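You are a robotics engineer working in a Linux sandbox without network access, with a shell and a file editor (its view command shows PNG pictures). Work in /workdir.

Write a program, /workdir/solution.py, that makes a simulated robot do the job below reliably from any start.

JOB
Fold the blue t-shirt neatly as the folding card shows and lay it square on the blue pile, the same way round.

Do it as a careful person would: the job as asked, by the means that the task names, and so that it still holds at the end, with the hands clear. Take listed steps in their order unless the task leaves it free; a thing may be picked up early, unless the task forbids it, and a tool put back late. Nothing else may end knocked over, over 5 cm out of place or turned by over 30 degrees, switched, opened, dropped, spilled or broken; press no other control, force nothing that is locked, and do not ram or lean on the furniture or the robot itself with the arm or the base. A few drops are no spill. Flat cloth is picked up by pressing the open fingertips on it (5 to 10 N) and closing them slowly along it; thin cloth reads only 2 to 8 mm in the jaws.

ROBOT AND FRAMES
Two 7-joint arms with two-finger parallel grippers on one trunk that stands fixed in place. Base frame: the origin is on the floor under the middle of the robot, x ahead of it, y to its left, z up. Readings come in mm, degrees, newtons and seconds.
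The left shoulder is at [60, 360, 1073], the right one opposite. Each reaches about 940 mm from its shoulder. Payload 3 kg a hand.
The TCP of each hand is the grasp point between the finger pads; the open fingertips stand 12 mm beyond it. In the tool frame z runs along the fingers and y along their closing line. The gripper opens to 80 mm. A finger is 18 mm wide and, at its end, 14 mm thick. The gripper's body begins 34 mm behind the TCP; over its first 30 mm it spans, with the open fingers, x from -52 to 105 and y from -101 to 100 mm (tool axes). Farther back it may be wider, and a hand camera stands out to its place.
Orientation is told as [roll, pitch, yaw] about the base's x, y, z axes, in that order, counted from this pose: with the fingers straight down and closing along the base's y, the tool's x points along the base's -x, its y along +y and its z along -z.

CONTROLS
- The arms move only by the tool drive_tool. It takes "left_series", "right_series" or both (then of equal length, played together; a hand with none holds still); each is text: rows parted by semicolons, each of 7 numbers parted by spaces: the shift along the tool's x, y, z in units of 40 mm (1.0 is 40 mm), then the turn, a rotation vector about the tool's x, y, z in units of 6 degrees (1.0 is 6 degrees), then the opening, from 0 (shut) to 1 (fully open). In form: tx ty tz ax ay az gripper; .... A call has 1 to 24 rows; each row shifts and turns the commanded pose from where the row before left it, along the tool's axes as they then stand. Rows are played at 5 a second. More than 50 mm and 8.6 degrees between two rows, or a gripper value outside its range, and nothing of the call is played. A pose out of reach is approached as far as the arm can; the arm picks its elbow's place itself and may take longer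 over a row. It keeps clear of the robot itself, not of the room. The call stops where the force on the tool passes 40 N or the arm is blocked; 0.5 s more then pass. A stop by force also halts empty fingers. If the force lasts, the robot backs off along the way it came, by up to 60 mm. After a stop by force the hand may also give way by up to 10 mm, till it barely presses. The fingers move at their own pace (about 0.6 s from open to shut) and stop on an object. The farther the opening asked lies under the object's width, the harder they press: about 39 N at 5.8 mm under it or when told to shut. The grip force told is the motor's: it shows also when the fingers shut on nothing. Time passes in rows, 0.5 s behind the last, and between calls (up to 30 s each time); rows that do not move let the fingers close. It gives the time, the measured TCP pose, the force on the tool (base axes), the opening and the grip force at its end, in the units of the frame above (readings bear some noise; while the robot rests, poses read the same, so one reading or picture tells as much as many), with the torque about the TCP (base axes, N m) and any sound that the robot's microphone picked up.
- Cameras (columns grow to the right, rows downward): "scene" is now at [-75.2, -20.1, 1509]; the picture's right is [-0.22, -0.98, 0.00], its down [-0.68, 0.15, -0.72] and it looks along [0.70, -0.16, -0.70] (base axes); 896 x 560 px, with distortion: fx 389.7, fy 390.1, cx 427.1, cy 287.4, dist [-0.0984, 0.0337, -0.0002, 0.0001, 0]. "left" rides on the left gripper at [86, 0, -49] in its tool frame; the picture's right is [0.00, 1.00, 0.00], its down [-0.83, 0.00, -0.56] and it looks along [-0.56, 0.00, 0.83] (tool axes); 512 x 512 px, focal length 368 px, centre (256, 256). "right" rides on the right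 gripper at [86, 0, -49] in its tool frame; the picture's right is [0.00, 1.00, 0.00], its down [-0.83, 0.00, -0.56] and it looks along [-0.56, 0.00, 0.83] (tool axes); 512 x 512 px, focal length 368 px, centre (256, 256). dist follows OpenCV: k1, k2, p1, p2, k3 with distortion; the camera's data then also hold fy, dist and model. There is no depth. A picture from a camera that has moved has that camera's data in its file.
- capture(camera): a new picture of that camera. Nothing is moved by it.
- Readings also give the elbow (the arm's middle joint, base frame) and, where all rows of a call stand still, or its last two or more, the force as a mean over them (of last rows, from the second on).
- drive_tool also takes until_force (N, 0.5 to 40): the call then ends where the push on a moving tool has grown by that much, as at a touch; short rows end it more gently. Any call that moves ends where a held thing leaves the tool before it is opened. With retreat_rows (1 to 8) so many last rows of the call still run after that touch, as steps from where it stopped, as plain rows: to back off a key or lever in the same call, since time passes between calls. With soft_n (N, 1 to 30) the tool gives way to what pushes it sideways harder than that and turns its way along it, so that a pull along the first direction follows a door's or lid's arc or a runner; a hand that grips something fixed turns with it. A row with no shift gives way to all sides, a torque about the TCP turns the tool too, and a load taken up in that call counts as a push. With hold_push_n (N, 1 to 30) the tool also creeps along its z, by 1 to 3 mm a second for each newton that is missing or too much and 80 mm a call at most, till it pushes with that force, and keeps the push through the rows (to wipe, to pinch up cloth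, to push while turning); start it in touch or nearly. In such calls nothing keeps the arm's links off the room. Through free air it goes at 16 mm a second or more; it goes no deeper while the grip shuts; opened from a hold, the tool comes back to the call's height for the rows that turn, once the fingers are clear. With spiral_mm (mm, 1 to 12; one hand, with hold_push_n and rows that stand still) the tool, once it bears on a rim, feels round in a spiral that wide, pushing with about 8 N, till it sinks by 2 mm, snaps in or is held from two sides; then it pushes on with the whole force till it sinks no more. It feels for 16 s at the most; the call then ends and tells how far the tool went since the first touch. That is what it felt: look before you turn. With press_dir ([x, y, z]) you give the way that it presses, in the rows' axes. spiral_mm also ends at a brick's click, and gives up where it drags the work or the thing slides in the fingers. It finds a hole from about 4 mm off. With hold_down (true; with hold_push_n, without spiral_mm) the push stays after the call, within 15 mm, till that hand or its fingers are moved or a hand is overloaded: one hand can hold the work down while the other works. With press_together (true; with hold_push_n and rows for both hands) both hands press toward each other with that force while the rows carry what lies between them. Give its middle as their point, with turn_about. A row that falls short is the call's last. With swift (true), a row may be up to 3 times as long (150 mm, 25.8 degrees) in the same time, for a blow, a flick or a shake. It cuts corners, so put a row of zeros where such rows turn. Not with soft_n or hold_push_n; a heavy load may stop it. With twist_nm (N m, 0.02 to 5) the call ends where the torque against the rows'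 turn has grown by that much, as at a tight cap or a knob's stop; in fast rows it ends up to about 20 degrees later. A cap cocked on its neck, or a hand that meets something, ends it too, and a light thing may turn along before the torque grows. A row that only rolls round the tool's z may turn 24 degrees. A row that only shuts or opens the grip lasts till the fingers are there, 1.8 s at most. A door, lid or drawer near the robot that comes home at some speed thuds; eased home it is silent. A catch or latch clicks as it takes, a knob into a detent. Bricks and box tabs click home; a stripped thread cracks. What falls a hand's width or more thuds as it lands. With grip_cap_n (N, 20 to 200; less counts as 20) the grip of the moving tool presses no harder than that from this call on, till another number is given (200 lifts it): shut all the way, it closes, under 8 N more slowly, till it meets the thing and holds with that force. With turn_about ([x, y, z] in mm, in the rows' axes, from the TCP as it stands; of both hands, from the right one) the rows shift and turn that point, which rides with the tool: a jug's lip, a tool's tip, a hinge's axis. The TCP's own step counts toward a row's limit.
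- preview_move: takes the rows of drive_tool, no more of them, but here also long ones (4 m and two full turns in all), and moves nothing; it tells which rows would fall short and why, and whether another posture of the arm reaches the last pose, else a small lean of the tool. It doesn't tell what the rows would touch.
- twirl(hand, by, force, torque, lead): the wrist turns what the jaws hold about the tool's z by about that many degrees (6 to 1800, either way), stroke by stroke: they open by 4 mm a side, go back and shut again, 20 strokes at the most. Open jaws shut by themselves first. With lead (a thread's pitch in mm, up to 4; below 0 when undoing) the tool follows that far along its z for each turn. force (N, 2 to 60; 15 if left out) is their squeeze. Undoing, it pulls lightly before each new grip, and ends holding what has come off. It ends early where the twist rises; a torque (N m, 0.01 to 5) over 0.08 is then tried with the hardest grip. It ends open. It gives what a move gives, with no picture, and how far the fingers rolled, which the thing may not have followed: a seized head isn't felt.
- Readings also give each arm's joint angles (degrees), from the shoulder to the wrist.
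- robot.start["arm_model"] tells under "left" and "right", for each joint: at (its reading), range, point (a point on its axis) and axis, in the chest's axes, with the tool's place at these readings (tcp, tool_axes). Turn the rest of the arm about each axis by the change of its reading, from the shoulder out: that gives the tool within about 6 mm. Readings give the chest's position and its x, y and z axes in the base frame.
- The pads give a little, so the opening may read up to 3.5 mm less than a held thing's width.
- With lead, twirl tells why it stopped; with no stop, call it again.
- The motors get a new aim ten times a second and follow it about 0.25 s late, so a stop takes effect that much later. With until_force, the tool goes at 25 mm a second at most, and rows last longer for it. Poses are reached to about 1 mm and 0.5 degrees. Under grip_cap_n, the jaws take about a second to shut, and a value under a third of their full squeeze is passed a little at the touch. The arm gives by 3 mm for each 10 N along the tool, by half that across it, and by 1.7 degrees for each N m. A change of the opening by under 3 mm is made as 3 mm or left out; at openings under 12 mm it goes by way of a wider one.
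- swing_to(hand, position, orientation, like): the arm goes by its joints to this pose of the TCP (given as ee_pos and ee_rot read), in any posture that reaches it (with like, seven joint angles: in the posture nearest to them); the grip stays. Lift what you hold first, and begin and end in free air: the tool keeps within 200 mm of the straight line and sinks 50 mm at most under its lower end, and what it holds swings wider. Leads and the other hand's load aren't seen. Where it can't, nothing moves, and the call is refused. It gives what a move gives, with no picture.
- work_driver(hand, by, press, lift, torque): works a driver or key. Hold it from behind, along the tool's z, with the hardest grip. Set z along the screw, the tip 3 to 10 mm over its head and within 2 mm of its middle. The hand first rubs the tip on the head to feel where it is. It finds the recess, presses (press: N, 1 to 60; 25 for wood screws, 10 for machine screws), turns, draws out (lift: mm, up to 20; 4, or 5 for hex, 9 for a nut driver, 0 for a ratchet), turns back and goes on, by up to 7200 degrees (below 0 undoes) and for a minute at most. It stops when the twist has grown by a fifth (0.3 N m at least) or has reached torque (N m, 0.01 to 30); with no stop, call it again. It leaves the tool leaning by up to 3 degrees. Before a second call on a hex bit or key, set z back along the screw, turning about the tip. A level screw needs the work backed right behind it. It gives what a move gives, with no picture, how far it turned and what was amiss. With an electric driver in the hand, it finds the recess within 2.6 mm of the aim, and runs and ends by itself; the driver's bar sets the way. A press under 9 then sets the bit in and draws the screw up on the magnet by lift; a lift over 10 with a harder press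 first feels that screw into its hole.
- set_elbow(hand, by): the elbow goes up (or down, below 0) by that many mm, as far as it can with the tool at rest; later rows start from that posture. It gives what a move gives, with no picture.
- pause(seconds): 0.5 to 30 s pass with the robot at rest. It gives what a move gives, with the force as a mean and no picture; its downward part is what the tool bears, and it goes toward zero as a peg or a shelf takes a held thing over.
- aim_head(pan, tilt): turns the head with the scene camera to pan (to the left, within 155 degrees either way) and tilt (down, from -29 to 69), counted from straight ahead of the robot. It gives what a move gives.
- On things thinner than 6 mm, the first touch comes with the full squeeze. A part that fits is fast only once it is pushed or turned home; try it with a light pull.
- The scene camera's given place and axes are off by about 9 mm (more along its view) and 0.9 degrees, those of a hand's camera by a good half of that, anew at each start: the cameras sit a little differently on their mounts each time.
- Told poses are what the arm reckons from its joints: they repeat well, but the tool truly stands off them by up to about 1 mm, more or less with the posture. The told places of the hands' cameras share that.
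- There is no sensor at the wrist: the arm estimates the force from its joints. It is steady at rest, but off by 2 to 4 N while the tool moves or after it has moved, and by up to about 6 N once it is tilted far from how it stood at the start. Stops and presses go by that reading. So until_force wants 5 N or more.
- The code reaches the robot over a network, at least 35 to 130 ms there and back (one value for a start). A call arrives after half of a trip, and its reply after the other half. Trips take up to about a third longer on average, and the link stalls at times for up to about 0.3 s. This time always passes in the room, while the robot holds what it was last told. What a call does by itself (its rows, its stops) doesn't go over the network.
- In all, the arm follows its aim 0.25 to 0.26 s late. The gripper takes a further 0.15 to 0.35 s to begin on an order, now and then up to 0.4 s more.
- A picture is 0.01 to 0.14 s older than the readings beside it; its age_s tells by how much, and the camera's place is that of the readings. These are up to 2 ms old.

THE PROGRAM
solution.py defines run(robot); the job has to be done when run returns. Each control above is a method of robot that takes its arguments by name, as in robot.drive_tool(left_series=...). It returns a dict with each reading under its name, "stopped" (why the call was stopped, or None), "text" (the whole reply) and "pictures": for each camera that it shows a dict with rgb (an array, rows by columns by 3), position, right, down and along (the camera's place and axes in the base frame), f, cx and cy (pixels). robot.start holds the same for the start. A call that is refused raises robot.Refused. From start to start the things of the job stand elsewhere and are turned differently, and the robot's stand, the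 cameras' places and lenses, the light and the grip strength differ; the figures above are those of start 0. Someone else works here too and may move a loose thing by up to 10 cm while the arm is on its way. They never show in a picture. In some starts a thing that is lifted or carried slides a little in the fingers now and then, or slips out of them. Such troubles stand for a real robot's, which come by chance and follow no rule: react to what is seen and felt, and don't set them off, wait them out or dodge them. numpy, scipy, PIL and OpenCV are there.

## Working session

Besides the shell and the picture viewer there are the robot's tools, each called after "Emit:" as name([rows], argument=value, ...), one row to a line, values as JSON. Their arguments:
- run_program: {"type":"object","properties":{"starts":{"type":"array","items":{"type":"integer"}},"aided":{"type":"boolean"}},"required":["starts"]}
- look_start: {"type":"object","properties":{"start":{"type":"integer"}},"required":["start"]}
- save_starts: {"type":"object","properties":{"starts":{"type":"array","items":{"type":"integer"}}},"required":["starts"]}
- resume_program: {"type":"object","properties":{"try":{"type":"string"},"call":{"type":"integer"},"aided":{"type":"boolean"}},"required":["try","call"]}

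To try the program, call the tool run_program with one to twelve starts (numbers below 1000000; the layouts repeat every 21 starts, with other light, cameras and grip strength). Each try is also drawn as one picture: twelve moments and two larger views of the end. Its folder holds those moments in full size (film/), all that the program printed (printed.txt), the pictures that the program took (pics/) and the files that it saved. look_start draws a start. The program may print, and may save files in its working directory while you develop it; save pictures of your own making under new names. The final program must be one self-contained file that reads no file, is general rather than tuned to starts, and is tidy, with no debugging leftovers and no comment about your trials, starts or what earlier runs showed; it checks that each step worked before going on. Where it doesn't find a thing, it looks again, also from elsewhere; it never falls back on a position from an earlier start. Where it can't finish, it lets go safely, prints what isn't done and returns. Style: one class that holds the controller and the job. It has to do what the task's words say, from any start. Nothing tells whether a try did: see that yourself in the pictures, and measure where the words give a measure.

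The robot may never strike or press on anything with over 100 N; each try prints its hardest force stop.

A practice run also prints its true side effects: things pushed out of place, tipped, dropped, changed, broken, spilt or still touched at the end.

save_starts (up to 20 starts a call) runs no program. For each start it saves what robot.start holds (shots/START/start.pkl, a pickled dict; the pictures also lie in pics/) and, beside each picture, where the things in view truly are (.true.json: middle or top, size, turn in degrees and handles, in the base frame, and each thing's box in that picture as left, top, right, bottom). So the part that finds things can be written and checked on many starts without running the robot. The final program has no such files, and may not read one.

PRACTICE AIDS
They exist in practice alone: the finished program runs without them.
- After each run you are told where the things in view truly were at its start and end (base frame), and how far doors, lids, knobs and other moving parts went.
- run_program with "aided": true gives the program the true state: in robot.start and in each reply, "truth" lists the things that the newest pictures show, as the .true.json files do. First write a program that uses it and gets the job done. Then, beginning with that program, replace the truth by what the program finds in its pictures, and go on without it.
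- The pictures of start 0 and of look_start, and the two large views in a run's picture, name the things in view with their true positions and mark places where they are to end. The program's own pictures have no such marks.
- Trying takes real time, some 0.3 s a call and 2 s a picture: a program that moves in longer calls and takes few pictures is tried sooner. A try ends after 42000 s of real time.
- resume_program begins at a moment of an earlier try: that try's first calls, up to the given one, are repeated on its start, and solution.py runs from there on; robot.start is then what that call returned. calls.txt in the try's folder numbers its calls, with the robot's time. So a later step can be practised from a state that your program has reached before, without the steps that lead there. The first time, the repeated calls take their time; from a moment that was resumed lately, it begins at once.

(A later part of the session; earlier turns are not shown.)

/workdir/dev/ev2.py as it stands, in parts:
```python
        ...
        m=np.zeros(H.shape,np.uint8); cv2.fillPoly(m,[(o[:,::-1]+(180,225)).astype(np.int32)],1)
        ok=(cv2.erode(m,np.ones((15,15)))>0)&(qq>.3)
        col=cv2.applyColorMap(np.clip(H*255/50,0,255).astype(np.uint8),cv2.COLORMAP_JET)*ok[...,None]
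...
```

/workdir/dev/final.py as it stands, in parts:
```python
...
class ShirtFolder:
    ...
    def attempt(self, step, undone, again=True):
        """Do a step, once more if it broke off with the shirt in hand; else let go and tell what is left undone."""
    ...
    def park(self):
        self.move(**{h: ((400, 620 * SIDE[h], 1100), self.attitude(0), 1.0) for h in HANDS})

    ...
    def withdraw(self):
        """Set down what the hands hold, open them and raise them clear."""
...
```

View /workdir/pics/c.jpg

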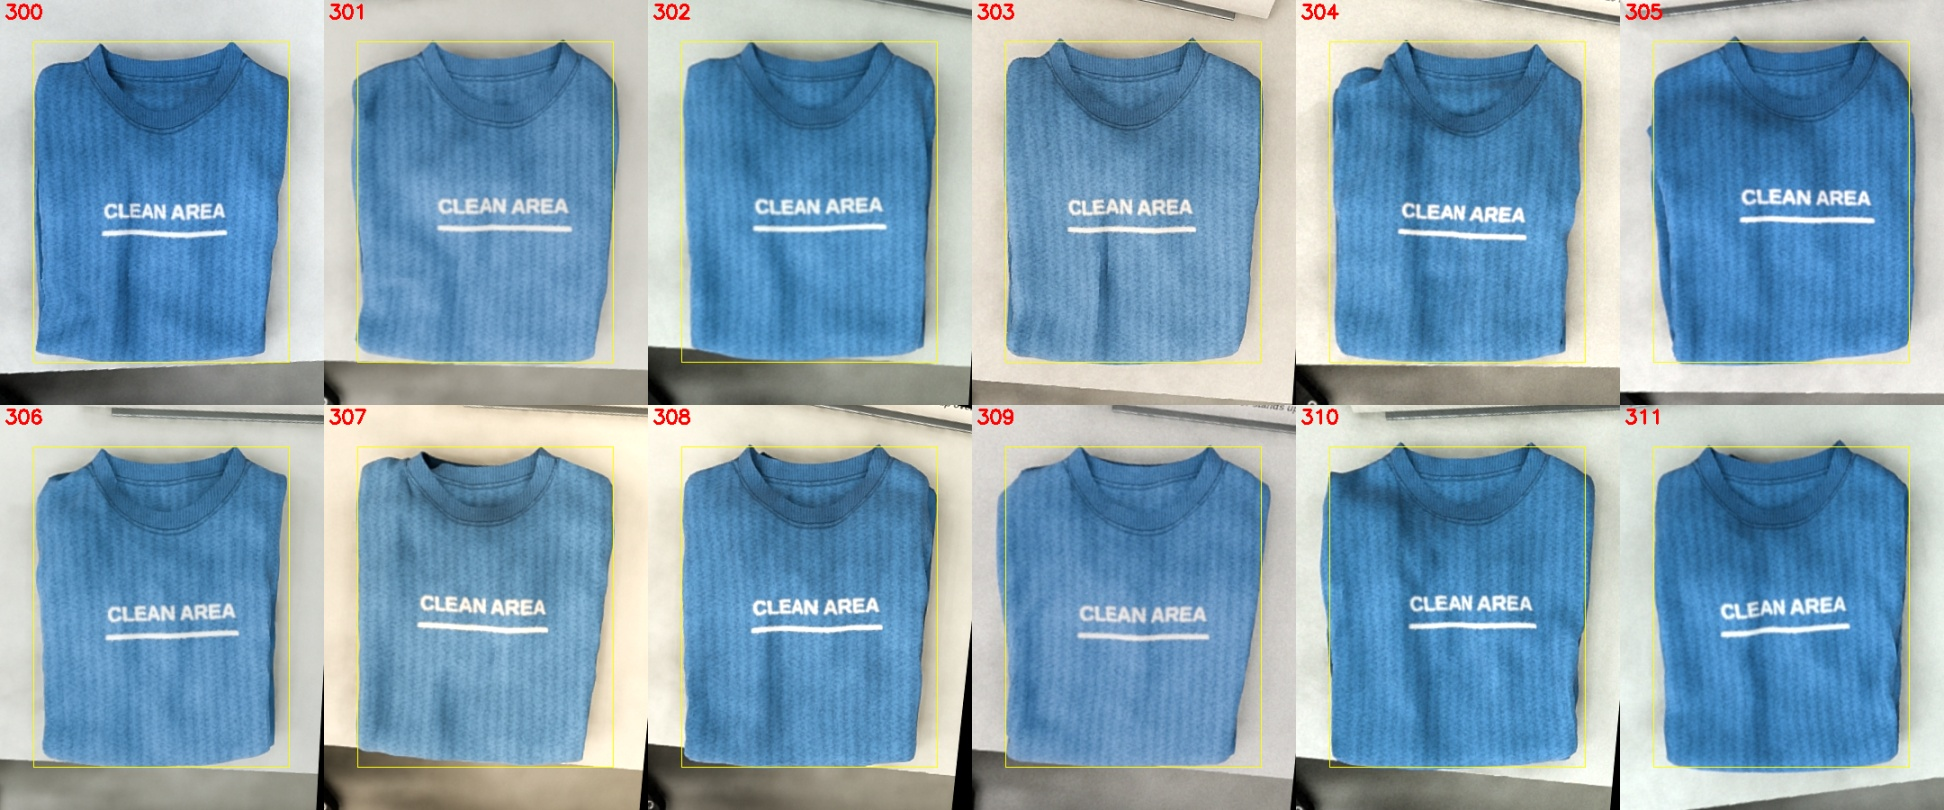

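View /workdir/pics/d.jpg

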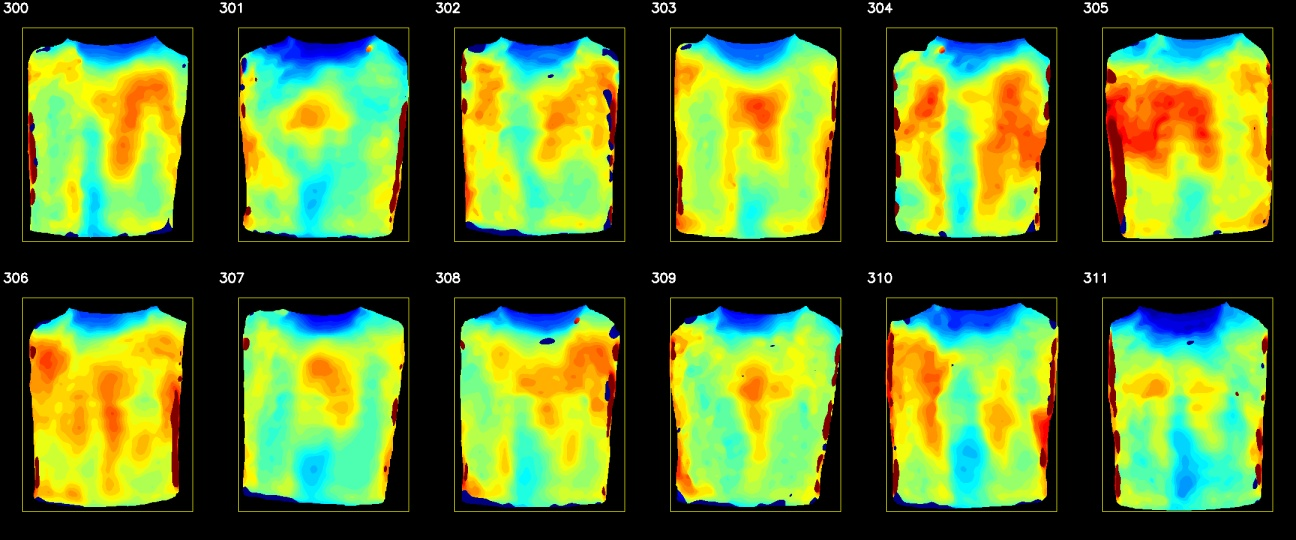

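View /workdir/pics/a.jpg

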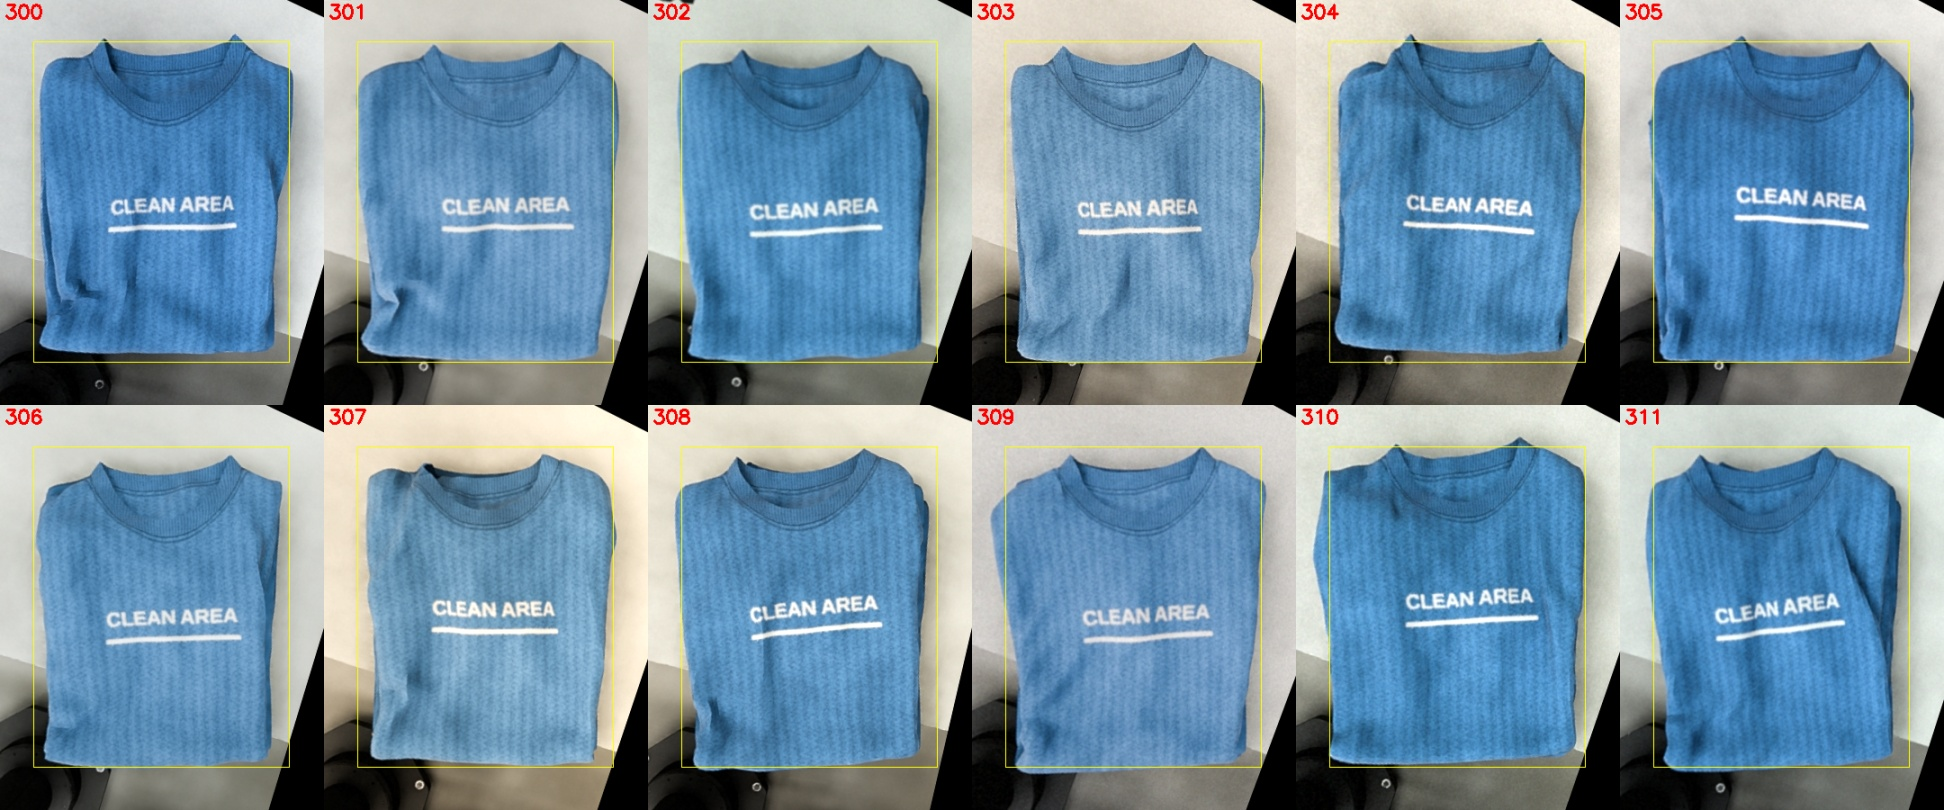

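```bash
cd /workdir; cat > dev/ends.py <<'EOF'
import sys,glob,cv2,numpy as np
T=[];U=[]
for d in sorted(glob.glob('runs/%s_start*'%sys.argv[1]),key=lambda d:int(d.split('start')[1])):
    f=cv2.imread(d+'/film.png'); t=f[600:1000,760:1160].copy(); cv2.putText(t,d.split('start')[1],(5,20),0,.7,(0,0,255),2); T.append(t)
while len(T)%4: T.append(T[0]*0)
cv2.imwrite('pics/e.jpg',np.vstack([np.hstack(T[i:i+4]) for i in range(0,len(T),4)]))
EOF
python dev/ends.py 042; ls runs/042_start300/film; sed -i 's/np.ones((15,15))/np.ones((41,41))/' dev/ev2.py; python dev/ev2.py 042 | sed 's/|.*| end/| end/'; for i in 304 309; do grep -n -i "stop\|force" runs/042_start$i/calls.txt | head; done
```

```text
00_0s.png
01_15s.png
02_26s.png
03_48s.png
04_67s.png
05_92s.png
06_103s.png
07_125s.png
08_152s.png
09_184s.png
10_208s.png
11_245s.png
300 pile 355x284 | end 355x281 turn -2.5 med 28 p99 39 near -175/-178 far 178 L 140/141 R 129/140
301 pile 355x285 | end 357x296 turn  1.7 med 24 p99 36 near -178/-179 far 179 L 143/148 R 139/148
302 pile 355x285 | end 353x280 turn  4.0 med 29 p99 38 near -172/-176 far 176 L 136/140 R 131/140
303 pile 359x287 | end 362x288 turn  4.3 med 28 p99 40 near -178/-181 far 181 L 141/144 R 134/144
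304 pile 356x288 | end 356x275 turn  0.0 med 32 p99 41 near -176/-178 far 178 L 136/138 R 130/138
305 pile 359x288 | end 362x295 turn  0.0 med 32 p99 65 near -179/-181 far 181 L 140/148 R 146/148
306 pile 357x286 | end 355x277 turn  3.0 med 32 p99 39 near -175/-178 far 178 L 133/139 R 126/134
307 pile 353x284 | end 351x285 turn  4.3 med 26 p99 38 near -171/-175 far 175 L 141/142 R 129/143
308 pile 355x285 | end 357x282 turn  6.3 med 29 p99 38 near -177/-178 far 179 L 139/141 R 127/141
309 pile 359x288 | end 355x303 turn  5.6 med 26 p99 38 near -175/-177 far 177 L 143/152 R 134/151
310 pile 356x285 | end 361x304 turn  5.6 med 28 p99 40 near -178/-181 far 181 L 144/152 R 141/151
311 pile 354x284 | end 367x281 turn -7.1 med 24 p99 35 near -182/-183 far 183 L 135/141 R 133/141
```

View /workdir/pics/e.jpg

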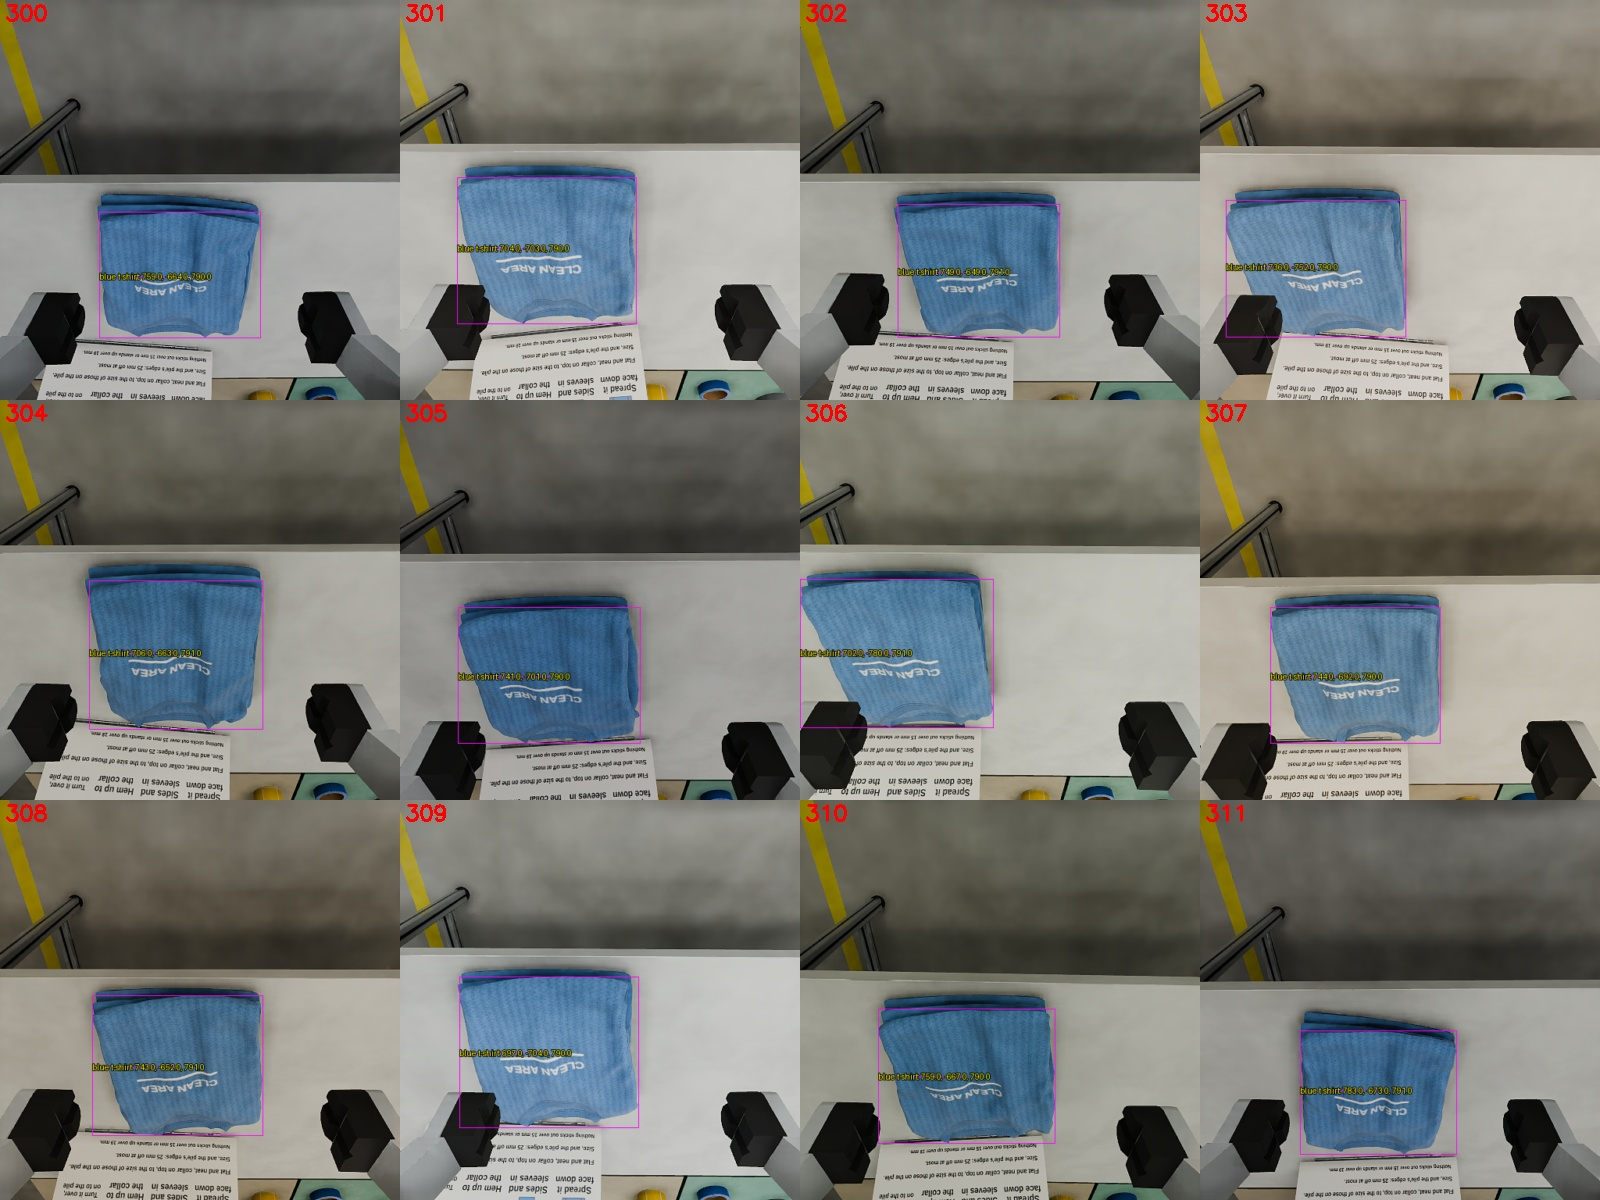

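```bash
cd /workdir; python - <<'EOF'
import cv2,numpy as np,glob
a=cv2.imread('runs/042_start305/pics/168_right.png'); b=cv2.imread('runs/042_start305/pics/166_right.png'); f=cv2.imread('runs/042_start305/film.png')[600:1000,760:1160][170:370,30:270]
g=lambda x:cv2.convertScaleAbs(x,alpha=1.5)
cv2.imwrite('pics/f.jpg',np.hstack([cv2.resize(g(a),(700,700),interpolation=cv2.INTER_CUBIC),cv2.resize(g(f),(840,700),interpolation=cv2.INTER_CUBIC)]))
EOF
for i in 304 308 309; do echo == $i; awk '{d=$2-p; p=$2; printf "%s:%s(%.1f) ", $1, substr($4,1,3), d}' runs/042_start$i/calls.txt | tr ' ' '\n' | sed -n 72,110p | tr '\n' ' '; echo; done
python - <<'EOF'
import glob,re,numpy as np
for b in ('030','031','032','034','036','037','041'):
    out=[]
    for d in sorted(glob.glob('/workdir/runs/%s_start*'%b)):
        try: L=open(d+'/log.txt').read().split('\n')
        except: continue
        m=[re.search(r'found \(\(.*?\), ([\d.na]+)\)$',l) for l in L]
        out.append([round(float(x.group(1)),1) for x in m if x])
    print(b,out)
EOF
grep -h "STOP" runs/0{34,36,37,41}_start*/log.txt | grep -v "held thing" | cut -c1-200
```

```text
== 304
72:dri(1.4) 73:dri(1.5) 74:dri(2.0) 75:dri(1.5) 76:swi(2.6) 77:dri(1.4) 78:cap(0.1) 79:dri(1.1) 80:cap(0.1) 81:dri(1.7) 82:dri(2.3) 83:dri(0.9) 84:dri(1.0) 85:dri(1.9) 86:dri(1.1) 87:dri(1.5) 88:cap(0.1) 89:dri(1.8) 90:cap(0.0) 91:dri(1.7) 92:dri(1.9) 93:dri(1.0) 94:dri(0.9) 95:dri(4.4) 96:dri(1.8) 97:dri(1.5) 98:cap(0.0) 99:dri(1.2) 100:cap(0.0) 101:dri(2.7) 102:swi(1.3) 103:swi(1.6) 104:cap(0.1) 105:cap(0.1) 106:dri(3.0) 107:dri(1.4) 108:dri(1.0) 109:dri(7.0) 110:dri(1.5) 
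== 308
72:cap(0.1) 73:dri(1.0) 74:cap(0.1) 75:dri(1.6) 76:dri(2.0) 77:dri(1.0) 78:dri(1.0) 79:dri(4.5) 80:dri(1.0) 81:dri(1.4) 82:cap(0.1) 83:dri(1.0) 84:cap(0.1) 85:dri(1.6) 86:dri(1.8) 87:dri(1.0) 88:dri(0.9) 89:dri(1.8) 90:dri(0.9) 91:dri(1.5) 92:cap(0.1) 93:dri(0.9) 94:cap(0.1) 95:dri(2.6) 96:swi(1.6) 97:cap(0.1) 98:cap(0.0) 99:dri(3.0) 100:dri(1.4) 101:dri(0.9) 102:dri(2.3) 103:dri(1.0) 104:dri(1.9) 105:dri(1.9) 106:dri(0.9) 107:dri(3.4) 108:dri(1.6) 109:dri(2.5) 110:dri(3.7) 
== 309
72:dri(1.2) 73:cap(0.2) 74:dri(1.6) 75:dri(1.9) 76:dri(1.0) 77:dri(1.0) 78:dri(5.0) 79:dri(1.2) 80:dri(1.4) 81:cap(0.1) 82:dri(1.2) 83:cap(0.2) 84:dri(1.5) 85:dri(1.8) 86:dri(1.1) 87:dri(1.0) 88:dri(1.8) 89:dri(1.2) 90:dri(1.4) 91:cap(0.1) 92:dri(1.2) 93:cap(0.1) 94:dri(2.1) 95:swi(1.8) 96:cap(0.1) 97:cap(0.1) 98:dri(2.3) 99:dri(1.5) 100:dri(1.0) 101:dri(2.5) 102:dri(1.5) 103:dri(1.0) 104:dri(2.6) 105:dri(2.0) 106:dri(1.0) 107:dri(2.4) 108:dri(1.5) 109:dri(1.5) 110:dri(2.6) 
030 [[9.3], [17.1], [10.8], [12.9], [18.2], [12.0], [6.1], [15.9], [5.1], [13.4], [10.1], [11.1]]
031 [[4.2, 31.6], [5.9, 35.3], [6.0, 30.5], [6.0, 25.9], [5.5, 35.4], [5.6, 29.9], [6.8, 30.0], [5.0, 42.8], [5.9, 26.6], [6.0, 27.1], [5.9], [5.6, 33.1]]
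032 [[4.9, 30.3], [5.3], [5.5, 27.7], [5.6, 29.7], [7.1, 27.7], [6.5, 31.1], [5.8, 26.1], [6.0, 34.3], [5.0, 39.8], [5.8, 32.7], [6.3, 28.8], [5.4, 29.8]]
034 [[5.5, 33.4], [5.9, 25.7], [5.2, 28.3], [6.3, 25.2], [6.0, 31.7], [5.4], [5.8, 30.2], [5.0, 28.7], [4.8, 37.3], [6.0, 28.5], [6.1, 33.9], [7.1, 26.8]]
036 [[4.4, 33.8], [6.2, 28.3], [6.4, 29.7], [5.7, 31.9], [5.1, 35.5], [7.0, 31.4], [5.2, 29.1], [7.6, 24.3], [5.1, 27.8], [5.2, 29.4], [5.0, 38.2], [5.6, 33.1]]
037 [[6.2, 33.8], [5.5, 25.3], [6.4, 34.3], [6.0, 29.4], [5.2, 5.2, 33.8], [6.5, 30.6], [5.0], [5.2, 32.5, 32.5], [5.4, 24.7], [5.7, 29.4], [5.8, 29.8], [5.1, 23.1]]
041 [[5.8, 38.7], [5.9, 33.8], [5.7, 40.9], [5.8, 31.1], [6.0, 33.1], [4.4, 30.6], [6.4, 33.3], [6.0, 31.1], [6.4, 31.2], [6.4, 34.2], [5.7, 32.2], [5.1, 33.9]]
   STOP call 95 drive_tool stopped in row 5 (right hand): the force on the tool passed its limit at 40 N (the readings are from after the stop); the commanded pose is now the me
   STOP call 103 drive_tool stopped in row 2 (right hand): the force on the tool passed its limit at 40 N (the readings are from after the stop); the commanded pose is now the me
   STOP call 84 drive_tool stopped in row 5 (right hand): the force on the tool passed its limit at 40 N (the readings are from after the stop); the commanded pose is now the me
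   STOP call 88 drive_tool stopped in row 7 (right hand): the force on the tool passed its limit at 40 N (the readings are from after the stop); the commanded pose is now the me
   STOP call 126 drive_tool stopped in row 9 (right hand): the force on the tool passed its limit at 40 N (the readings are from after the stop); the commanded pose is now the me
   STOP call 92 drive_tool stopped in row 5 (right hand): the force on the tool passed its limit at 40 N (the readings are from after the stop); the commanded pose is now the me
```

View /workdir/pics/f.jpg

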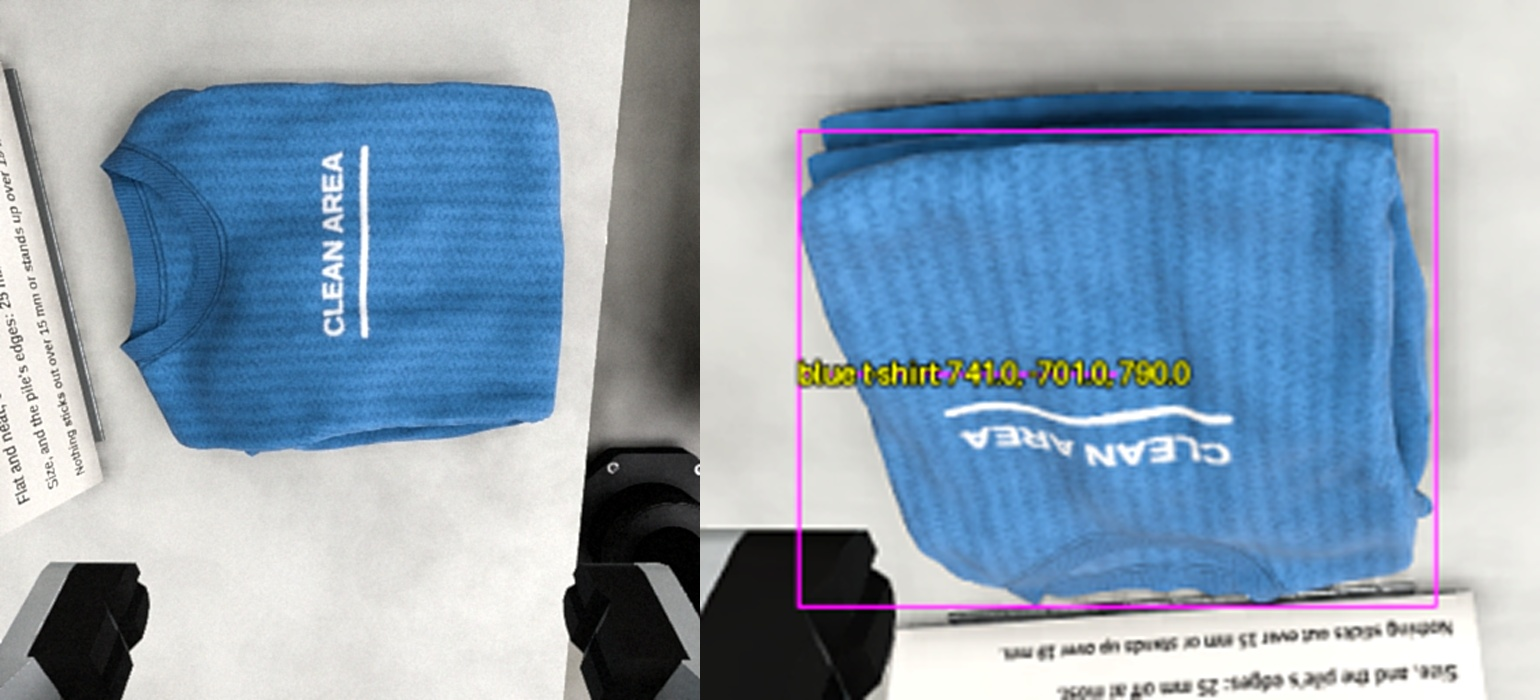

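```bash
cd /workdir
cat > dev/r24.py <<'EOF'


import os
START = int(os.getcwd().split('start')[-1].split('_')[0])
OFFS = [(100, 0), (-100, 0), (0, 100), (0, -100), (35, -30), (-25, 35), (100, 0), (-100, 0), (0, 100), (0, -100), (60, 60), (-50, -50)]
class Dev(ShirtFolder):
    looks = 0
    def look(s, camera):
        p = super().look(camera)
        if camera == 'scene':
            s.looks += 1; print('survey', s.looks)
            if s.looks == 1 and s.k >= 6: p['position'] = p['position'] + (*OFFS[s.k], 0)
        return p
    def find_side(s):
        side = super().find_side(); print('side', side); s.side = side; return side
    def pinch(s, grips, *a, **k):
        t = [t for t in s.robot.start['truth'] if t['name'] == 'blue t-shirt'][0]['own_corners']
        print('RESULT', s.k, OFFS[s.k], 'corner', s.side[0] - t[0][:2], 'cuff', s.side[1] - t[3][:2], 'turn %.1f edge %.0f table %.1f surveys %d' % (s.side[2], s.edge, s.table, s.looks))
        return True
def run(robot):
    np.set_printoptions(precision=0, suppress=True, legacy='1.25')
    s = Dev(robot); s.k = START % 12
    if not s.attempt(s.get_ready, 'ready'): return
    if s.k < 6: s.heap = s.heap + OFFS[s.k]
    if s.attempt(s.take_side, 'side'):
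        s.withdraw()
        if s.k >= 6:
            s.pile = (s.pile[0] + (OFFS[s.k] if s.looks > 1 else (0, 0)), *s.pile[1:])
            s.park()
            if s.attempt(s.find_pile, 'pile'): print('PILE', s.pile)
EOF
cat dev/final.py dev/r24.py > solution.py; python -c "import ast;ast.parse(open('solution.py').read())"
```

```text
(no output)
```

Emit:
run_program(starts=[0,1,2,3,4,5,6,7,8,9,10,11], aided=true)

```text
start 0: the program ran to its end; ended at 38 s after 38 calls; force stops 0; side effects: none; picture: runs/043_start0/film.png
truly, at the start (base frame, mm): blue t-shirt middle [755.0, -169.0, 755.0], its own corners (two of the hem, then the upper outer ends) [[814.0, 105.0, 755.0], [786.0, 92.0, 742.0], [859.0, -56.0, 771.0], [624.0, -208.0, 751.0]], the middle of its top edge [786.0, -319.0, 747.0], 32% lying open
truly, at the end (base frame, mm): blue t-shirt middle [755.0, -169.0, 755.0], its own corners (two of the hem, then the upper outer ends) [[814.0, 105.0, 755.0], [786.0, 92.0, 742.0], [859.0, -56.0, 771.0], [624.0, -208.0, 751.0]], the middle of its top edge [786.0, -319.0, 747.0], 32% lying open
survey 1
side None
survey 2
side (array([814., 103.]), array([ 623., -189.]), 13.286798352233776)
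RESULT 0 (100, 0) corner [-0. -2.] cuff [-1. 19.] turn 13.3 edge 560 table 740.2 surveys 2

start 1: the program ran to its end; ended at 32 s after 38 calls; force stops 0; side effects: none; picture: runs/043_start1/film.png
truly, at the start (base frame, mm): blue t-shirt middle [750.0, -189.0, 755.0], its own corners (two of the hem, then the upper outer ends) [[829.0, 80.0, 755.0], [800.0, 69.0, 742.0], [863.0, -84.0, 771.0], [617.0, -219.0, 751.0]], the middle of its top edge [770.0, -341.0, 747.0], 32% lying open
truly, at the end (base frame, mm): blue t-shirt middle [750.0, -189.0, 755.0], its own corners (two of the hem, then the upper outer ends) [[829.0, 80.0, 755.0], [800.0, 69.0, 742.0], [863.0, -84.0, 771.0], [617.0, -219.0, 751.0]], the middle of its top edge [770.0, -341.0, 747.0], 32% lying open
survey 1
side None
survey 2
side (array([830.,  78.]), array([ 619., -199.]), 9.68420776785053)
RESULT 1 (-100, 0) corner [ 1. -2.] cuff [ 2. 20.] turn 9.7 edge 560 table 740.4 surveys 2

start 2: the program ran to its end; ended at 35 s after 38 calls; force stops 1, the hardest at 40 N; side effects: none; picture: runs/043_start2/film.png
truly, at the start (base frame, mm): blue t-shirt middle [661.0, -207.0, 755.0], its own corners (two of the hem, then the upper outer ends) [[732.0, 64.0, 755.0], [703.0, 53.0, 742.0], [770.0, -99.0, 771.0], [528.0, -241.0, 751.0]], the middle of its top edge [685.0, -358.0, 747.0], 32% lying open
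truly, at the end (base frame, mm): blue t-shirt middle [661.0, -207.0, 755.0], its own corners (two of the hem, then the upper outer ends) [[732.0, 64.0, 755.0], [703.0, 53.0, 742.0], [770.0, -99.0, 771.0], [528.0, -241.0, 751.0]], the middle of its top edge [685.0, -358.0, 747.0], 32% lying open
survey 1
side None
survey 2
side (array([732.,  61.]), array([ 529., -219.]), 10.854543932252694)
RESULT 2 (0, 100) corner [-0. -3.] cuff [ 1. 22.] turn 10.9 edge 510 table 740.7 surveys 2

start 3: the program ran to its end; ended at 35 s after 38 calls; force stops 0; side effects: none; picture: runs/043_start3/film.png
truly, at the start (base frame, mm): blue t-shirt middle [777.0, -188.0, 755.0], its own corners (two of the hem, then the upper outer ends) [[853.0, 82.0, 755.0], [824.0, 71.0, 742.0], [888.0, -82.0, 771.0], [644.0, -219.0, 751.0]], the middle of its top edge [799.0, -340.0, 747.0], 32% lying open
truly, at the end (base frame, mm): blue t-shirt middle [777.0, -188.0, 755.0], its own corners (two of the hem, then the upper outer ends) [[853.0, 82.0, 755.0], [824.0, 71.0, 742.0], [888.0, -82.0, 771.0], [644.0, -219.0, 751.0]], the middle of its top edge [799.0, -340.0, 747.0], 32% lying open
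survey 1
side None
survey 2
side (array([853.,  81.]), array([ 645., -200.]), 10.33545335852636)
RESULT 3 (0, -100) corner [ 0. -1.] cuff [ 1. 19.] turn 10.3 edge 561 table 740.1 surveys 2

start 4: the program ran to its end; ended at 31 s after 30 calls; force stops 0; side effects: none; picture: runs/043_start4/film.png
truly, at the start (base frame, mm): blue t-shirt middle [745.0, -171.0, 755.0], its own corners (two of the hem, then the upper outer ends) [[781.0, 108.0, 755.0], [754.0, 93.0, 742.0], [840.0, -49.0, 771.0], [618.0, -220.0, 751.0]], the middle of its top edge [788.0, -317.0, 747.0], 32% lying open
truly, at the end (base frame, mm): blue t-shirt middle [745.0, -171.0, 755.0], its own corners (two of the hem, then the upper outer ends) [[781.0, 108.0, 755.0], [754.0, 93.0, 742.0], [840.0, -49.0, 771.0], [618.0, -220.0, 751.0]], the middle of its top edge [788.0, -317.0, 747.0], 32% lying open
survey 1
side (array([783., 105.]), array([ 617., -200.]), 18.29300729577637)
RESULT 4 (35, -30) corner [ 2. -3.] cuff [-1. 20.] turn 18.3 edge 560 table 740.4 surveys 1

start 5: the program ran to its end; ended at 36 s after 38 calls; force stops 0; side effects: none; picture: runs/043_start5/film.png
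truly, at the start (base frame, mm): blue t-shirt middle [717.0, -244.0, 755.0], its own corners (two of the hem, then the upper outer ends) [[774.0, 31.0, 755.0], [746.0, 18.0, 742.0], [821.0, -130.0, 771.0], [587.0, -285.0, 751.0]], the middle of its top edge [749.0, -394.0, 747.0], 32% lying open
truly, at the end (base frame, mm): blue t-shirt middle [717.0, -244.0, 755.0], its own corners (two of the hem, then the upper outer ends) [[774.0, 31.0, 755.0], [746.0, 18.0, 742.0], [821.0, -130.0, 771.0], [587.0, -285.0, 751.0]], the middle of its top edge [749.0, -394.0, 747.0], 32% lying open
survey 1
side None
survey 2
side (array([775.,  28.]), array([ 586., -264.]), 14.4345355756234)
RESULT 5 (-25, 35) corner [ 1. -3.] cuff [-1. 21.] turn 14.4 edge 512 table 740.6 surveys 2

start 6: the program ran to its end; ended at 35 s after 39 calls; force stops 0; side effects: none; picture: runs/043_start6/film.png
truly, at the start (base frame, mm): blue t-shirt middle [779.0, -184.0, 755.0], its own corners (two of the hem, then the upper outer ends) [[844.0, 89.0, 755.0], [815.0, 77.0, 742.0], [885.0, -73.0, 771.0], [647.0, -221.0, 751.0]], the middle of its top edge [806.0, -335.0, 747.0], 32% lying open
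truly, at the end (base frame, mm): blue t-shirt middle [779.0, -184.0, 755.0], its own corners (two of the hem, then the upper outer ends) [[844.0, 89.0, 755.0], [815.0, 77.0, 742.0], [885.0, -73.0, 771.0], [647.0, -221.0, 751.0]], the middle of its top edge [806.0, -335.0, 747.0], 32% lying open; folded blue t-shirt middle [768.0, -655.0, 769.0], turned -92.0 degrees; folded blue t-shirt middle [773.0, -667.0, 749.0], turned -95.0 degrees
survey 1
side (array([844.,  89.]), array([ 649., -199.]), 13.446709827367407)
RESULT 6 (100, 0) corner [-0. -0.] cuff [ 2. 22.] turn 13.4 edge 562 table 739.9 surveys 1
PILE (array([ 767., -656.]), -1.6060028076171875, 351.58146518728313, 283.16909680439477)

start 7: the program ran to its end; ended at 28 s after 24 calls; force stops 0; side effects: none; picture: runs/043_start7/film.png
truly, at the start (base frame, mm): blue t-shirt middle [676.0, -253.0, 755.0], its own corners (two of the hem, then the upper outer ends) [[750.0, 17.0, 755.0], [721.0, 6.0, 742.0], [786.0, -146.0, 771.0], [543.0, -285.0, 751.0]], the middle of its top edge [698.0, -404.0, 747.0], 32% lying open
truly, at the end (base frame, mm): blue t-shirt middle [676.0, -253.0, 755.0], its own corners (two of the hem, then the upper outer ends) [[750.0, 17.0, 755.0], [721.0, 6.0, 742.0], [786.0, -146.0, 771.0], [543.0, -285.0, 751.0]], the middle of its top edge [698.0, -404.0, 747.0], 32% lying open
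survey 1
Not done: ready (the table top was not felt).

start 8: the program ran to its end; ended at 46 s after 47 calls; force stops 0; side effects: none; picture: runs/043_start8/film.png
truly, at the start (base frame, mm): blue t-shirt middle [745.0, -171.0, 755.0], its own corners (two of the hem, then the upper outer ends) [[782.0, 107.0, 755.0], [755.0, 92.0, 742.0], [840.0, -50.0, 771.0], [618.0, -221.0, 751.0]], the middle of its top edge [788.0, -318.0, 747.0], 32% lying open
truly, at the end (base frame, mm): blue t-shirt middle [745.0, -171.0, 755.0], its own corners (two of the hem, then the upper outer ends) [[782.0, 107.0, 755.0], [755.0, 92.0, 742.0], [840.0, -50.0, 771.0], [618.0, -221.0, 751.0]], the middle of its top edge [788.0, -318.0, 747.0], 32% lying open; folded blue t-shirt middle [760.0, -654.0, 769.0], turned -89.0 degrees; folded blue t-shirt middle [766.0, -662.0, 749.0], turned -91.0 degrees
survey 1
side None
survey 2
side (array([781., 105.]), array([ 617., -199.]), 19.280533081851377)
RESULT 8 (0, 100) corner [-1. -2.] cuff [-1. 22.] turn 19.3 edge 560 table 740.3 surveys 2
PILE (array([ 757., -655.]), 0.6095066070556641, 351.5439376680491, 282.3350878893716)

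start 9: the program ran to its end; ended at 42 s after 39 calls; force stops 0; side effects: none; picture: runs/043_start9/film.png
truly, at the start (base frame, mm): blue t-shirt middle [729.0, -206.0, 755.0], its own corners (two of the hem, then the upper outer ends) [[778.0, 71.0, 755.0], [750.0, 57.0, 742.0], [829.0, -89.0, 771.0], [599.0, -249.0, 751.0]], the middle of its top edge [765.0, -354.0, 747.0], 32% lying open
truly, at the end (base frame, mm): blue t-shirt middle [729.0, -206.0, 755.0], its own corners (two of the hem, then the upper outer ends) [[778.0, 71.0, 755.0], [750.0, 57.0, 742.0], [829.0, -89.0, 771.0], [599.0, -249.0, 751.0]], the middle of its top edge [765.0, -354.0, 747.0], 32% lying open; folded blue t-shirt middle [749.0, -745.0, 769.0], turned -88.0 degrees; folded blue t-shirt middle [756.0, -751.0, 749.0], turned -91.0 degrees
survey 1
side (array([778.,  69.]), array([ 598., -229.]), 16.013624357835166)
RESULT 9 (0, -100) corner [-0. -2.] cuff [-1. 20.] turn 16.0 edge 510 table 739.9 surveys 1
PILE (array([ 746., -748.]), 1.9091525077819824, 352.83736701900807, 283.24268664124065)

start 10: the program ran to its end; ended at 38 s after 39 calls; force stops 0; side effects: none; picture: runs/043_start10/film.png
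truly, at the start (base frame, mm): blue t-shirt middle [760.0, -206.0, 755.0], its own corners (two of the hem, then the upper outer ends) [[842.0, 62.0, 755.0], [813.0, 52.0, 742.0], [874.0, -102.0, 771.0], [626.0, -234.0, 751.0]], the middle of its top edge [778.0, -358.0, 747.0], 32% lying open; folded blue t-shirt middle [710.0, -654.0, 769.0], turned -89.0 degrees; folded blue t-shirt middle [716.0, -662.0, 749.0], turned -91.0 degrees
truly, at the end (base frame, mm): blue t-shirt middle [760.0, -206.0, 755.0], its own corners (two of the hem, then the upper outer ends) [[842.0, 62.0, 755.0], [813.0, 52.0, 742.0], [874.0, -102.0, 771.0], [626.0, -234.0, 751.0]], the middle of its top edge [778.0, -358.0, 747.0], 32% lying open; folded blue t-shirt middle [710.0, -654.0, 769.0], turned -89.0 degrees; folded blue t-shirt middle [716.0, -662.0, 749.0], turned -91.0 degrees
survey 1
side (array([843.,  60.]), array([ 627., -214.]), 8.87104843270995)
RESULT 10 (60, 60) corner [ 1. -2.] cuff [ 1. 20.] turn 8.9 edge 509 table 740.5 surveys 1
PILE (array([ 706., -657.]), 0.5617052912712097, 354.1300403607097, 284.34908002879615)

start 11: the program ran to its end; ended at 36 s after 39 calls; force stops 0; side effects: none; picture: runs/043_start11/film.png
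truly, at the start (base frame, mm): blue t-shirt middle [711.0, -231.0, 755.0], its own corners (two of the hem, then the upper outer ends) [[756.0, 47.0, 755.0], [729.0, 32.0, 742.0], [809.0, -112.0, 771.0], [582.0, -276.0, 751.0]], the middle of its top edge [749.0, -378.0, 747.0], 32% lying open
truly, at the end (base frame, mm): blue t-shirt middle [711.0, -231.0, 755.0], its own corners (two of the hem, then the upper outer ends) [[756.0, 47.0, 755.0], [729.0, 32.0, 742.0], [809.0, -112.0, 771.0], [582.0, -276.0, 751.0]], the middle of its top edge [749.0, -378.0, 747.0], 32% lying open; folded blue t-shirt middle [752.0, -702.0, 769.0], turned -86.0 degrees; folded blue t-shirt middle [757.0, -706.0, 749.0], turned -89.0 degrees
survey 1
side (array([759.,  44.]), array([ 582., -255.]), 15.324173019817076)
RESULT 11 (-50, -50) corner [ 3. -3.] cuff [-0. 21.] turn 15.3 edge 510 table 740.7 surveys 1
PILE (array([ 753., -706.]), 3.052882671356201, 353.8970372493857, 283.9164943610414)
```

```bash
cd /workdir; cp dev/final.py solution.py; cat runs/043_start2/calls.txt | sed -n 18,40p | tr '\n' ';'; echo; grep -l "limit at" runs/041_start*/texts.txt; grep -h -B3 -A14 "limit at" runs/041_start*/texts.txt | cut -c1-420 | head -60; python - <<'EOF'
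import cv2,glob,numpy as np
fs=sorted(glob.glob('/workdir/runs/043_start7/pics/*.png')); print([f[-13:] for f in fs])
cv2.imwrite('/workdir/pics/f.jpg',np.hstack([cv2.imread(f) for f in fs[-2:]]))
EOF
```

```text
18 14.2 s drive_tool;19 14.3 s capture;20 14.3 s capture;21 16.2 s drive_tool;22 19.4 s drive_tool;23 20.5 s drive_tool;24 22.2 s drive_tool;25 22.3 s capture;26 22.3 s capture;27 24.7 s drive_tool;28 24.8 s capture;29 27.6 s drive_tool;30 27.7 s capture;31 27.7 s capture;32 29.6 s drive_tool;33 29.6 s capture;34 29.7 s capture;35 32.2 s drive_tool;36 32.3 s capture;37 33.5 s drive_tool;38 34.8 s drive_tool;
runs/041_start113/texts.txt
chest axes: [[1.0, 0.0, 0.0], [0.0, 1.0, 0.0], [0.0, 0.0, 1.0]]
head pan, tilt: [-16.1, 45.8]
stops so far: 1, the hardest at 40 N
stopped in row 12 (left hand): the force on the tool passed its limit at 40 N (the readings are from after th
#23 drive_tool {'swift': 'True', 'left_series': '-0.0100 -0.0004 -1.8500 0.0000 0.0000 0.0000 1.0000; -0.0100'}
time: 20.9
left_ee_pos: [649.5, 266.1, 899.9]
left_ee_rot: [0.0, -0.1, 0.0]
left_force: [0.1, -0.3, 0.6]
left_moment: [0.0, 0.0, 0.06]
left_grip_width: 80.0
left_grip_force: 0.1
left_joint angles: [42.4, 25.5, -34.6, 116.3, 20.7, 44.1, -4.7]
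left_elbow: [238.1, 262.0, 1328.9]
right_ee_pos: [591.3, -312.5, 1033.6]
right_ee_rot: [-0.4, 30.2, -0.4]
right_force: [-0.6, -1.0, -1.6]
right_moment: [0.25, 0.04, 0.15]
['/000_left.png', '000_right.png', '000_scene.png', '002_scene.png', '/004_left.png', '005_right.png', '/007_left.png', '008_right.png', '/011_left.png', '012_right.png', '/014_left.png', '015_right.png', '/017_left.png', '018_right.png', '/021_left.png', '022_right.png']
```

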